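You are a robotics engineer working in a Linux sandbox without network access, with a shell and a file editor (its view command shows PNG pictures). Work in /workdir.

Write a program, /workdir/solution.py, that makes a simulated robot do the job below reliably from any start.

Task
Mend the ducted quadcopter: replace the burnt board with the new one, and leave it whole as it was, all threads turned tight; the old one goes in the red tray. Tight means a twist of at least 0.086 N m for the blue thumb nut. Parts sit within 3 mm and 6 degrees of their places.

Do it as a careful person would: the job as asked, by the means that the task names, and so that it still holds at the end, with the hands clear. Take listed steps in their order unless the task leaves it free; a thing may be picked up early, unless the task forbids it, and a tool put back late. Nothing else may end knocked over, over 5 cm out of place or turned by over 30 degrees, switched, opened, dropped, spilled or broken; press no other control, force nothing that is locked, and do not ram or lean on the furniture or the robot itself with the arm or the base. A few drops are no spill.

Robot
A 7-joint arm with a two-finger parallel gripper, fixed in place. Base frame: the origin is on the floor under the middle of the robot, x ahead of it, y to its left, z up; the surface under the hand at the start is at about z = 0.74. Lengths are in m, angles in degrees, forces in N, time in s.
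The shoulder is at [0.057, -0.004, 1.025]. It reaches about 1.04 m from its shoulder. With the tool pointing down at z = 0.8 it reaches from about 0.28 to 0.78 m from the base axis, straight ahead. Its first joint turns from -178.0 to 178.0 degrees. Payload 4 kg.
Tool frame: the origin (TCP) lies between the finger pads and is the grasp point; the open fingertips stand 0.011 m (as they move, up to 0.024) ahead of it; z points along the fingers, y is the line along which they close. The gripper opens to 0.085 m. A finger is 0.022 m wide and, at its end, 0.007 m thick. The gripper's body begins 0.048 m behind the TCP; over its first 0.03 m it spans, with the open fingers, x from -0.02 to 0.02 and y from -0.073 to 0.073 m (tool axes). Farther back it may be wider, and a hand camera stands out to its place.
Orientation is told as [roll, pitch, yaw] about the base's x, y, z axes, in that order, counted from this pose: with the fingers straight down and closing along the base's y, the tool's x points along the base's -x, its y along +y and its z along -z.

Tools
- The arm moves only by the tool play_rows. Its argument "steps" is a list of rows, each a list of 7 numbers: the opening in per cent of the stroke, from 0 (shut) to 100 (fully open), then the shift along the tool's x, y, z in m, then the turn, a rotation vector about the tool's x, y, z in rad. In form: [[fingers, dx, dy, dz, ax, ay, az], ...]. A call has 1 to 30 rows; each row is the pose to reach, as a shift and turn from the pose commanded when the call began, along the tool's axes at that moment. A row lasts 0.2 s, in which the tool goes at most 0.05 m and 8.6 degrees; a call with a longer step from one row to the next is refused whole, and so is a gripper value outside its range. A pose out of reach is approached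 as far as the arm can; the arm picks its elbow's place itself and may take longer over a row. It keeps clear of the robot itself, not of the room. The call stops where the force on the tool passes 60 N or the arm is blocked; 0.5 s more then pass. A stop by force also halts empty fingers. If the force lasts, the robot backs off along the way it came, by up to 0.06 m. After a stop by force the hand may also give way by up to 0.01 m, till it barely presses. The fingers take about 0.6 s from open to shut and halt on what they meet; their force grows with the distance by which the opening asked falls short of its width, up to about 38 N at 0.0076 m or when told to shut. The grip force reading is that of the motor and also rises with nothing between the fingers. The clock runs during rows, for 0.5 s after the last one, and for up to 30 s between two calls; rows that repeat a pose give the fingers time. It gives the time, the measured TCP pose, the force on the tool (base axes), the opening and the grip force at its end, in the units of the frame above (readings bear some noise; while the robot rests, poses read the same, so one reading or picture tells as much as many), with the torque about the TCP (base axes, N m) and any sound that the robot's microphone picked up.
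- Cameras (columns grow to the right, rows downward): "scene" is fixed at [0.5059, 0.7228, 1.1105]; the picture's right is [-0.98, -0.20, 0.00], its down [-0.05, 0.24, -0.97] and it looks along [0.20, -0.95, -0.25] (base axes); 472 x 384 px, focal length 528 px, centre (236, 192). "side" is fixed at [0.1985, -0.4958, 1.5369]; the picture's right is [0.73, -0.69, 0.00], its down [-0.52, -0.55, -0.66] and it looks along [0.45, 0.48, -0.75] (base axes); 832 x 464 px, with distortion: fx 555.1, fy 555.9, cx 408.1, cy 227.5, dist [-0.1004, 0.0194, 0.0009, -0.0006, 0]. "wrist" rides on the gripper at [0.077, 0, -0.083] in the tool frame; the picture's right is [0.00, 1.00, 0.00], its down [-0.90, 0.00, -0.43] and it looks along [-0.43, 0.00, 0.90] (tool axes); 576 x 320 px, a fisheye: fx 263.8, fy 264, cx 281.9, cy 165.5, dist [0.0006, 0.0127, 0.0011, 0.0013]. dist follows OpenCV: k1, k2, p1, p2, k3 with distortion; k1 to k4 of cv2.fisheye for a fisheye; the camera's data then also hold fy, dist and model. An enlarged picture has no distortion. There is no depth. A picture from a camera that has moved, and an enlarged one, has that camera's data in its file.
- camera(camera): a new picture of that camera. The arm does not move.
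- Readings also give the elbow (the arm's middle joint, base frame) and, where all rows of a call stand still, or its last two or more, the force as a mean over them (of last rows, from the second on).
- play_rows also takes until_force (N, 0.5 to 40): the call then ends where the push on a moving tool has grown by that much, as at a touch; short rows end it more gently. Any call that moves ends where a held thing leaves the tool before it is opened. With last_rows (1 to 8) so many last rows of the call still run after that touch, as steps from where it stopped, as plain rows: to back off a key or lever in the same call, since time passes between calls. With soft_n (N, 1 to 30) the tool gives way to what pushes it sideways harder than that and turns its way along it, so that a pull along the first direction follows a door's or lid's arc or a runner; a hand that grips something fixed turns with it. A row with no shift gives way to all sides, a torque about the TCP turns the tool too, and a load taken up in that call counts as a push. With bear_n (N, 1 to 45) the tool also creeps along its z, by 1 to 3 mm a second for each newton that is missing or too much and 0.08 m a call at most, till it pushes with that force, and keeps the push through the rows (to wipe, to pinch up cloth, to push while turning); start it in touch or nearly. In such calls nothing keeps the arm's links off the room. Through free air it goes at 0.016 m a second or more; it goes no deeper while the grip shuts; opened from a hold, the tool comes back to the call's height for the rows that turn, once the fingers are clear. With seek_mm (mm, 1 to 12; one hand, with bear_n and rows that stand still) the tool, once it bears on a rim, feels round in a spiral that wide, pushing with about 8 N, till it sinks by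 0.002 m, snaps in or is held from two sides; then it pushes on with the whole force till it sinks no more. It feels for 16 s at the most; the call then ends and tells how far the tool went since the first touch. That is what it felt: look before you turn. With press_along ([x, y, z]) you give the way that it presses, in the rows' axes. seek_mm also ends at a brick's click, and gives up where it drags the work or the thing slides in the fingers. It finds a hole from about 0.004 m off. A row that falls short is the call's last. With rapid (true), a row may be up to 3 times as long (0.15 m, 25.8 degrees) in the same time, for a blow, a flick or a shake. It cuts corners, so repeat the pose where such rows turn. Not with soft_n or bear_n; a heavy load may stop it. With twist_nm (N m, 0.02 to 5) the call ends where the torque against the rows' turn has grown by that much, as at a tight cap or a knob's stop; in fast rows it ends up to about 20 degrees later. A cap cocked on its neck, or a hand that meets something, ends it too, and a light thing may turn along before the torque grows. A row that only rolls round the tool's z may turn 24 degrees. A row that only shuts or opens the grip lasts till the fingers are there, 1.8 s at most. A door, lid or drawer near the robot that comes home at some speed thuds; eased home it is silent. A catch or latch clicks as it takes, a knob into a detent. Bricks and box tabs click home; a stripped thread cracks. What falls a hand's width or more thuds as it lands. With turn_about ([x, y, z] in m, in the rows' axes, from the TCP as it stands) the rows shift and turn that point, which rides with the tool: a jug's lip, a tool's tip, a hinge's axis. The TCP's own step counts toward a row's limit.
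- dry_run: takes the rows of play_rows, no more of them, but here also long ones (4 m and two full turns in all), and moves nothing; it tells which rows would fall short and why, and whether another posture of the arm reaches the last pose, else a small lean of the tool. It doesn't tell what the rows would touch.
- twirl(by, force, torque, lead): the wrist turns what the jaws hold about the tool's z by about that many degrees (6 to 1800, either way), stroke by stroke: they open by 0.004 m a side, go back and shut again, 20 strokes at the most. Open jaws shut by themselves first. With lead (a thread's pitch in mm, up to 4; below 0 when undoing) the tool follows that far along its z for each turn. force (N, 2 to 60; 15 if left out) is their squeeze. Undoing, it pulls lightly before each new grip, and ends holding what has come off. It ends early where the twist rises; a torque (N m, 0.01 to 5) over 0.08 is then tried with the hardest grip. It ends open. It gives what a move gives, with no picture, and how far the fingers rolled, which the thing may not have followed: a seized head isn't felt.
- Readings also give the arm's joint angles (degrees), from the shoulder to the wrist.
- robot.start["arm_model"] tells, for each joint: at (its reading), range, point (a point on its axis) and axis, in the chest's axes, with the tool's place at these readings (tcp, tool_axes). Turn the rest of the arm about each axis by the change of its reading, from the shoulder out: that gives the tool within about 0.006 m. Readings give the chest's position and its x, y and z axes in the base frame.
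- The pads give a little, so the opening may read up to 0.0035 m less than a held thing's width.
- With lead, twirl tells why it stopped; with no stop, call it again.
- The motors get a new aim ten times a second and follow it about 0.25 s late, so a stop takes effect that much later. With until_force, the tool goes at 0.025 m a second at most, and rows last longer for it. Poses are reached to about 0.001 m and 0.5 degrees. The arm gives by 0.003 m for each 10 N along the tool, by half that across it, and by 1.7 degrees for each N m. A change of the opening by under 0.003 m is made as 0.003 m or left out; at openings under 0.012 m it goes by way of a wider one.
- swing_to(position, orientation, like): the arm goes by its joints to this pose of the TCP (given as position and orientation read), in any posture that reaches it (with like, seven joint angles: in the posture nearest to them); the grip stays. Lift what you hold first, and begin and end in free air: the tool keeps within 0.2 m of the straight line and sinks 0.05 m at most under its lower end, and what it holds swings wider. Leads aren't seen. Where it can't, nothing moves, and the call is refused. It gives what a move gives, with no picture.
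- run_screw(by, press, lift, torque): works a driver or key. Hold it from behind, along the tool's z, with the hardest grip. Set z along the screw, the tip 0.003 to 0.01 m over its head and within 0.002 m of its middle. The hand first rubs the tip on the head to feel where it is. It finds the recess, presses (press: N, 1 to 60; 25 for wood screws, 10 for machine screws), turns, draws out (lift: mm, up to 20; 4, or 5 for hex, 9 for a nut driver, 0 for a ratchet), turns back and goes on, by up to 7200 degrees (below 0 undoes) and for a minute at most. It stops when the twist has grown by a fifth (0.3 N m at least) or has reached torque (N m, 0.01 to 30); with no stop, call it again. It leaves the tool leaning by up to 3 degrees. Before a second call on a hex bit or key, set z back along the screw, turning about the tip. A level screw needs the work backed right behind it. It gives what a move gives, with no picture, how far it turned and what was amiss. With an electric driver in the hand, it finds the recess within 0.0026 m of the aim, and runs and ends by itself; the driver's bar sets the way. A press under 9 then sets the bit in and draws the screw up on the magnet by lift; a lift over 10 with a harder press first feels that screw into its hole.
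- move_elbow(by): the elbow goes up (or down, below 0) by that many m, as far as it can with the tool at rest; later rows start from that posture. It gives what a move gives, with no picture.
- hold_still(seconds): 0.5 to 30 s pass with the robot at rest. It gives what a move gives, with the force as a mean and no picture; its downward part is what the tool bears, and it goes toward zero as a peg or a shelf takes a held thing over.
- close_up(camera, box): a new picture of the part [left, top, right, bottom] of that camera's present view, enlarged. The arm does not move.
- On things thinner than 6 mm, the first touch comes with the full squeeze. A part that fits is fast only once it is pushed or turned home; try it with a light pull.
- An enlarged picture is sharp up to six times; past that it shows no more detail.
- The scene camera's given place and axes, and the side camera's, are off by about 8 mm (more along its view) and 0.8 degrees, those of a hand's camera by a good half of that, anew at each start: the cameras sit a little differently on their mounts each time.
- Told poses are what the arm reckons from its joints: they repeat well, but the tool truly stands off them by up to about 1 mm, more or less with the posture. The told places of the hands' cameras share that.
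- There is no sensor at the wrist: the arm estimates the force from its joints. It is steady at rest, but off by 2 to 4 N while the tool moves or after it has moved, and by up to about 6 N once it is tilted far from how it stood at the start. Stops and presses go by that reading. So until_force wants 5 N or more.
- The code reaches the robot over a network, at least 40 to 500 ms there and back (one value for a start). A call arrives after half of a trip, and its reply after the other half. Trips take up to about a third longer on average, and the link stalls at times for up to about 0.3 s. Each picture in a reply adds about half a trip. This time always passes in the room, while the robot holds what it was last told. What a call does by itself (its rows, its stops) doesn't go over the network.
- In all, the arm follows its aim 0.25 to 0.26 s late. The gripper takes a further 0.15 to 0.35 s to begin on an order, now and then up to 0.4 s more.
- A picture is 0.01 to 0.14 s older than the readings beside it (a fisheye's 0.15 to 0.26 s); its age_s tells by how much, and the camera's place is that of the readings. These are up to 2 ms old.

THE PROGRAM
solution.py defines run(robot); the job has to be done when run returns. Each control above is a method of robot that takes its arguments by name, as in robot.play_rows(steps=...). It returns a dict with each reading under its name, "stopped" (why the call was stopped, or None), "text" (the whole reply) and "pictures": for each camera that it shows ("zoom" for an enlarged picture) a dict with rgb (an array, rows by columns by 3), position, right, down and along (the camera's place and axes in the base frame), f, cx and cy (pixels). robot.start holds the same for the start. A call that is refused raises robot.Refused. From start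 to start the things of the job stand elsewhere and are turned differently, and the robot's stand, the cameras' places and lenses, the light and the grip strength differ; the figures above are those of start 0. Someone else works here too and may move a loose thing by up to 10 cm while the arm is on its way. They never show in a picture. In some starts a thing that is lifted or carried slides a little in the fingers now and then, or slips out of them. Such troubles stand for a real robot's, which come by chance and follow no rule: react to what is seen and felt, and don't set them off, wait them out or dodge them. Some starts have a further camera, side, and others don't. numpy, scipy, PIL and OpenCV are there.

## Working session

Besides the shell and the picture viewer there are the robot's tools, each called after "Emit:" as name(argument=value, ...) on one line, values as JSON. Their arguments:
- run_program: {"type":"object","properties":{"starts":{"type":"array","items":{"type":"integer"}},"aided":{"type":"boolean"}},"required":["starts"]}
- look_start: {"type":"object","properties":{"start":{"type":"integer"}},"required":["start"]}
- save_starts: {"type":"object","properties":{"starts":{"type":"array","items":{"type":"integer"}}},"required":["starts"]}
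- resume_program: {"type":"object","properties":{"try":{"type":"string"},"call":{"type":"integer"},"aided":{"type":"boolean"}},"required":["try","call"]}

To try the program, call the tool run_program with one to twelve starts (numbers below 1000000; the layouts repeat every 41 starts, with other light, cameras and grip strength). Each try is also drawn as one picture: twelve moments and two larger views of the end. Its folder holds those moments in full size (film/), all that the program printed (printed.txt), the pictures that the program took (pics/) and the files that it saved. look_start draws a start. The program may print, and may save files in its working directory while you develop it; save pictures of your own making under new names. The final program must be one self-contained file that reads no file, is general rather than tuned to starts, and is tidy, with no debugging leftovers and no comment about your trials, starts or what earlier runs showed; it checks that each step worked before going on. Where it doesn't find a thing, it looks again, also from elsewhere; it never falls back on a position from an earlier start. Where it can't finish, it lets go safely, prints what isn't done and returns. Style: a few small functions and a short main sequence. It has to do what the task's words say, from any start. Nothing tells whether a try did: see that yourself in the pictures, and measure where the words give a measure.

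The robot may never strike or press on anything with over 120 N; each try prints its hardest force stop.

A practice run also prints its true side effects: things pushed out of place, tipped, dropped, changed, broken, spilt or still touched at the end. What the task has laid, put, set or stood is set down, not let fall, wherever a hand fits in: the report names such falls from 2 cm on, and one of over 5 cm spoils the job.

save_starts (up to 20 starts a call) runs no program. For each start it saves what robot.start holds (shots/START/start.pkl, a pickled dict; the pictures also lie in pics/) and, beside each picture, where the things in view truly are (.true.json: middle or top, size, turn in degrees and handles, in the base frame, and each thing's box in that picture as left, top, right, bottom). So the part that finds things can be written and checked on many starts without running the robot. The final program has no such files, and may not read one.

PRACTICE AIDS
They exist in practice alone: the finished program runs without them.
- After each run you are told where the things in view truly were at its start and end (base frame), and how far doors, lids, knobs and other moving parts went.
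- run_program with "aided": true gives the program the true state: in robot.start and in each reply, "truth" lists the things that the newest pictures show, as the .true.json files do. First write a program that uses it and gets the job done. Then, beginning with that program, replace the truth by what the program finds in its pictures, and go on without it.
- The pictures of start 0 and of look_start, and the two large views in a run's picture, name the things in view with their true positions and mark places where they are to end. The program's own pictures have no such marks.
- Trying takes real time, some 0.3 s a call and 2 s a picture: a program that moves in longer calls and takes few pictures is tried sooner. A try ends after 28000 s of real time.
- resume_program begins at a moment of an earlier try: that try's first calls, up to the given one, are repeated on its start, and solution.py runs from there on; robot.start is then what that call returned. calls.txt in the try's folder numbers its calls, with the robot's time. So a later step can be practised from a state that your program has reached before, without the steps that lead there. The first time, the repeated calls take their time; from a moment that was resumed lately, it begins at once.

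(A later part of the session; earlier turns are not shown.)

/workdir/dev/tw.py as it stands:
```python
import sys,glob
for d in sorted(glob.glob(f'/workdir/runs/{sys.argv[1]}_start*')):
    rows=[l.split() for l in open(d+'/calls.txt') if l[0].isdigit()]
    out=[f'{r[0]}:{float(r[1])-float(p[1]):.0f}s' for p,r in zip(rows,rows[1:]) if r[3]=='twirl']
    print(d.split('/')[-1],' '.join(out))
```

```bash
cd /workdir; cmp solution.py dev/core.py && cmp solution.py runs/044_start147/solution.py && echo same; python3 dev/tw.py 044; python3 dev/tw.py 042; grep -h . runs/04[234]_start*/printed.txt | sort | uniq -c; for s in 137 139; do echo == $s; awk '$1>=140 && $1<=235' runs/044_start$s/calls.txt | awk '{printf "%s:%s:%s ", $1,$2,substr($4,1,5)}'; echo; ls runs/044_start$s/pics | tr '\n' ' ' | sed 's/[0-9]*_[a-z]*\.json //g'; echo; done
```

```text
same
044_start136 38:77s 48:76s 58:42s 221:63s 222:72s 223:41s 224:12s
044_start137 34:67s 44:76s 54:42s 247:62s 248:72s 249:49s 250:12s
044_start138 33:76s 43:76s 53:42s 182:63s 183:72s 184:49s 185:12s
044_start139 42:76s 52:76s 62:41s 217:62s 218:72s 219:49s 220:12s
044_start140 33:68s 43:62s 53:74s 204:63s 205:72s 206:40s 207:12s
044_start141 37:76s 47:76s 57:42s 184:63s 185:72s 186:41s 187:12s
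044_start142 33:76s 43:77s 53:26s 195:62s 196:72s 197:41s 198:12s
044_start143 33:62s 43:76s 53:57s 187:62s 188:72s 189:49s 190:12s
044_start144 35:75s 45:76s 55:41s 181:62s 182:72s 183:40s 184:12s
044_start145 32:76s 42:78s 52:41s 178:63s 179:72s 180:40s 181:12s
044_start146 34:75s 43:76s 52:41s 179:62s 180:72s 181:49s 182:12s
044_start147 38:67s 47:77s 56:58s 213:62s 214:73s 215:49s 216:12s
042_start112 32:76s 42:76s 52:41s 188:63s 189:72s 190:40s 191:12s
042_start113 34:76s 43:75s 52:41s 180:62s 181:72s 182:50s 183:12s
042_start114 32:75s 41:75s 50:41s 176:62s 177:72s 178:49s 179:12s
042_start115 34:76s 44:76s 54:41s 182:64s 183:73s 184:40s 185:12s
042_start116 33:77s 43:76s 53:42s 181:63s 182:60s 183:53s 184:12s
042_start117 59:67s 69:75s 79:57s 205:62s 206:72s 207:40s 208:12s
042_start118 32:77s 41:75s 50:41s 178:62s 179:73s 180:49s 181:12s
042_start119 34:77s 44:76s 54:26s 306:62s 307:72s 308:41s 309:12s
042_start120 35:77s 45:77s 55:41s 337:63s 338:73s 339:49s 340:12s
042_start121 33:75s 43:76s 53:42s 197:62s 198:72s 199:40s 200:11s
042_start122 35:76s 45:76s 55:41s 183:62s 184:72s 185:40s 186:12s
042_start123 37:77s 47:77s 57:42s 186:63s 187:73s 188:41s 189:12s
     36 The quadcopter is mended.
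      2 fit_canopy: the canopy does not go into its place
      1 fit_canopy: the part slipped out of the fingers
      4 fit_new_board: the part slipped out of the fingers
      1 remove_canopy: the part slipped out of the fingers
      4 remove_nut: the part slipped out of the fingers
      4 remove_old_board: the part slipped out of the fingers
      1 tighten_nut: the arm fell short of its goal
      1 tighten_nut: the nut does not go into its place
      1 tighten_nut: the part slipped out of the fingers
== 137
140:391.7:play_ 141:394.9:play_ 142:394.9:close 143:395.8:play_ 144:398.4:play_ 145:399.9:play_ 146:400.7:play_ 147:400.8:close 148:400.9:close 149:402.2:play_ 150:406.0:play_ 151:407.8:play_ 152:409.1:play_ 153:409.2:close 154:409.4:close 155:411.5:play_ 156:413.2:play_ 157:413.3:close 158:416.4:play_ 159:416.5:close 160:418.0:play_ 161:419.9:play_ 162:421.5:play_ 163:424.9:play_ 164:424.9:close 165:425.8:play_ 166:427.0:play_ 167:428.7:play_ 168:429.5:play_ 169:429.6:close 170:429.9:close 171:431.0:play_ 172:433.3:play_ 173:434.0:play_ 174:434.1:close 175:434.4:close 176:435.7:play_ 177:437.7:play_ 178:438.5:play_ 179:438.5:close 180:438.8:close 181:440.1:play_ 182:442.0:play_ 183:442.9:play_ 184:444.8:play_ 185:446.0:play_ 186:448.9:play_ 187:449.0:close 188:451.4:play_ 189:453.0:play_ 190:454.8:play_ 191:454.8:close 192:456.7:play_ 193:457.5:play_ 194:458.3:play_ 195:460.1:play_ 196:460.1:close 197:463.2:play_ 198:463.3:close 199:464.8:play_ 200:466.8:play_ 201:468.5:play_ 202:471.9:play_ 203:471.9:close 204:472.8:play_ 205:474.0:play_ 206:476.0:play_ 207:476.7:play_ 208:476.8:close 209:477.0:close 210:478.2:play_ 211:482.2:play_ 212:484.4:play_ 213:485.6:play_ 214:485.6:close 215:485.8:close 216:486.7:play_ 217:486.8:close 218:486.9:close 219:489.0:play_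 220:490.7:play_ 221:490.8:close 222:493.9:play_ 223:493.9:close 224:495.4:play_ 225:497.4:play_ 226:499.3:play_ 227:502.3:play_ 228:502.4:close 229:503.2:play_ 230:504.2:play_ 231:506.3:play_ 232:507.0:play_ 233:507.1:close 234:507.3:close 235:508.7:play_ 
000_scene.png 000_side.png 000_wrist.png 004_wrist.png 005_zoom.png 006_zoom.png 009_zoom.png 013_zoom.png 015_zoom.png 017_zoom.png 028_wrist.png 029_zoom.png 030_wrist.png 031_zoom.png 033_wrist.png 038_zoom.png 051_zoom.png 063_zoom.png 071_zoom.png 076_zoom.png 081_zoom.png 084_zoom.png 086_zoom.png 092_zoom.png 097_zoom.png 101_zoom.png 105_zoom.png 107_zoom.png 112_zoom.png 116_zoom.png 118_zoom.png 123_zoom.png 126_zoom.png 128_zoom.png 129_wrist.png 130_zoom.png 134_zoom.png 137_zoom.png 142_zoom.png 146_zoom.png 151_zoom.png 155_zoom.png 157_zoom.png 163_zoom.png 168_zoom.png 169_zoom.png 174_zoom.png 175_zoom.png 178_zoom.png 181_zoom.png 186_zoom.png 191_zoom.png 192_zoom.png 196_zoom.png 197_zoom.png 202_zoom.png 203_zoom.png 210_zoom.png 214_zoom.png 219_zoom.png 222_zoom.png 227_zoom.png 232_zoom.png 233_zoom.png 238_zoom.png 239_zoom.png 241_zoom.png 242_zoom.png 246_zoom.png 248_zoom.png 253_zoom.png 258_zoom.png 259_zoom.png 264_zoom.png 265_zoom.png 270_zoom.png 283_zoom.png 284_zoom.png 286_zoom.png 287_zoom.png 
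== 139
140:412.1:play_ 141:414.1:play_ 142:414.3:close 143:417.4:play_ 144:417.6:close 145:419.1:play_ 146:421.1:play_ 147:423.0:play_ 148:426.4:play_ 149:426.5:close 150:427.4:play_ 151:428.6:play_ 152:430.8:play_ 153:431.6:play_ 154:431.8:close 155:432.9:play_ 156:435.1:play_ 157:436.3:play_ 158:439.3:play_ 159:439.4:close 160:441.8:play_ 161:443.6:play_ 162:445.5:play_ 163:445.6:close 164:447.5:play_ 165:448.4:play_ 166:449.2:play_ 167:451.0:play_ 168:451.2:close 169:454.3:play_ 170:454.4:close 171:456.0:play_ 172:457.8:play_ 173:459.6:play_ 174:463.1:play_ 175:463.2:close 176:464.1:play_ 177:465.3:play_ 178:467.5:play_ 179:468.4:play_ 180:468.5:close 181:468.7:close 182:470.0:play_ 183:474.0:play_ 184:475.8:play_ 185:477.1:play_ 186:477.2:close 187:477.4:close 188:477.6:close 189:477.9:close 190:480.0:play_ 191:482.0:play_ 192:482.1:close 193:485.6:play_ 194:485.7:close 195:487.3:play_ 196:489.3:play_ 197:491.2:play_ 198:494.0:play_ 199:494.1:close 200:495.0:play_ 201:496.0:play_ 202:498.3:play_ 203:499.2:play_ 204:499.4:close 205:499.6:close 206:500.9:play_ 207:502.9:play_ 208:504.7:play_ 209:505.9:play_ 210:506.1:close 211:506.3:close 212:507.9:play_ 213:509.3:play_ 214:509.4:close 215:511.8:play_ 216:513.6:play_ 217:575.8:twirl 218:648.0:twirl 219:697.1:twirl 220:708.6:twirl 221:710.0:play_ 222:711.1:play_ 223:711.9:play_ 224:712.0:close 225:712.2:close 226:713.9:play_ 227:714.0:close 228:714.2:close 229:716.3:play_ 230:717.1:play_ 231:719.7:play_ 
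000_scene.png 000_side.png 000_wrist.png 004_wrist.png 006_wrist.png 007_zoom.png 010_wrist.png 014_wrist.png 015_zoom.png 016_zoom.png 019_zoom.png 022_zoom.png 024_zoom.png 026_zoom.png 037_wrist.png 038_zoom.png 039_wrist.png 040_zoom.png 042_wrist.png 048_zoom.png 061_zoom.png 072_zoom.png 080_zoom.png 085_zoom.png 090_zoom.png 093_zoom.png 095_zoom.png 101_zoom.png 106_zoom.png 110_zoom.png 114_zoom.png 116_zoom.png 121_zoom.png 125_zoom.png 127_zoom.png 132_zoom.png 135_zoom.png 137_zoom.png 144_zoom.png 150_zoom.png 151_zoom.png 159_zoom.png 160_zoom.png 163_zoom.png 165_zoom.png 170_zoom.png 176_zoom.png 181_zoom.png 185_zoom.png 190_zoom.png 193_zoom.png 198_zoom.png 203_zoom.png 204_zoom.png 209_zoom.png 210_zoom.png 211_zoom.png 212_zoom.png 216_zoom.png 218_zoom.png 223_zoom.png 228_zoom.png 229_zoom.png 235_zoom.png 236_zoom.png 239_zoom.png 252_zoom.png 253_zoom.png 255_zoom.png 256_zoom.png 
```

View /workdir/runs/044_start137/film.png

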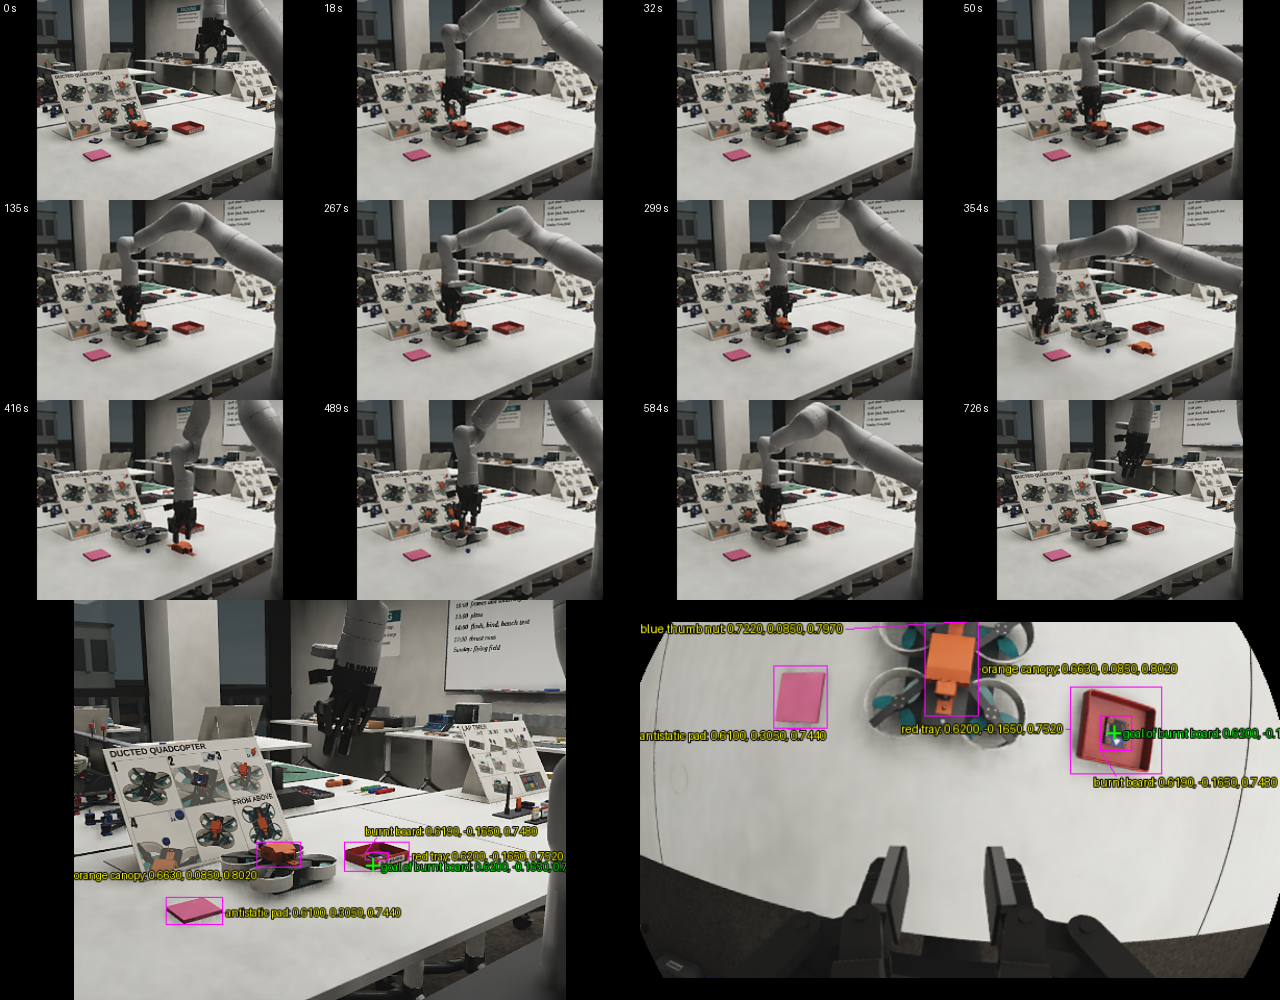

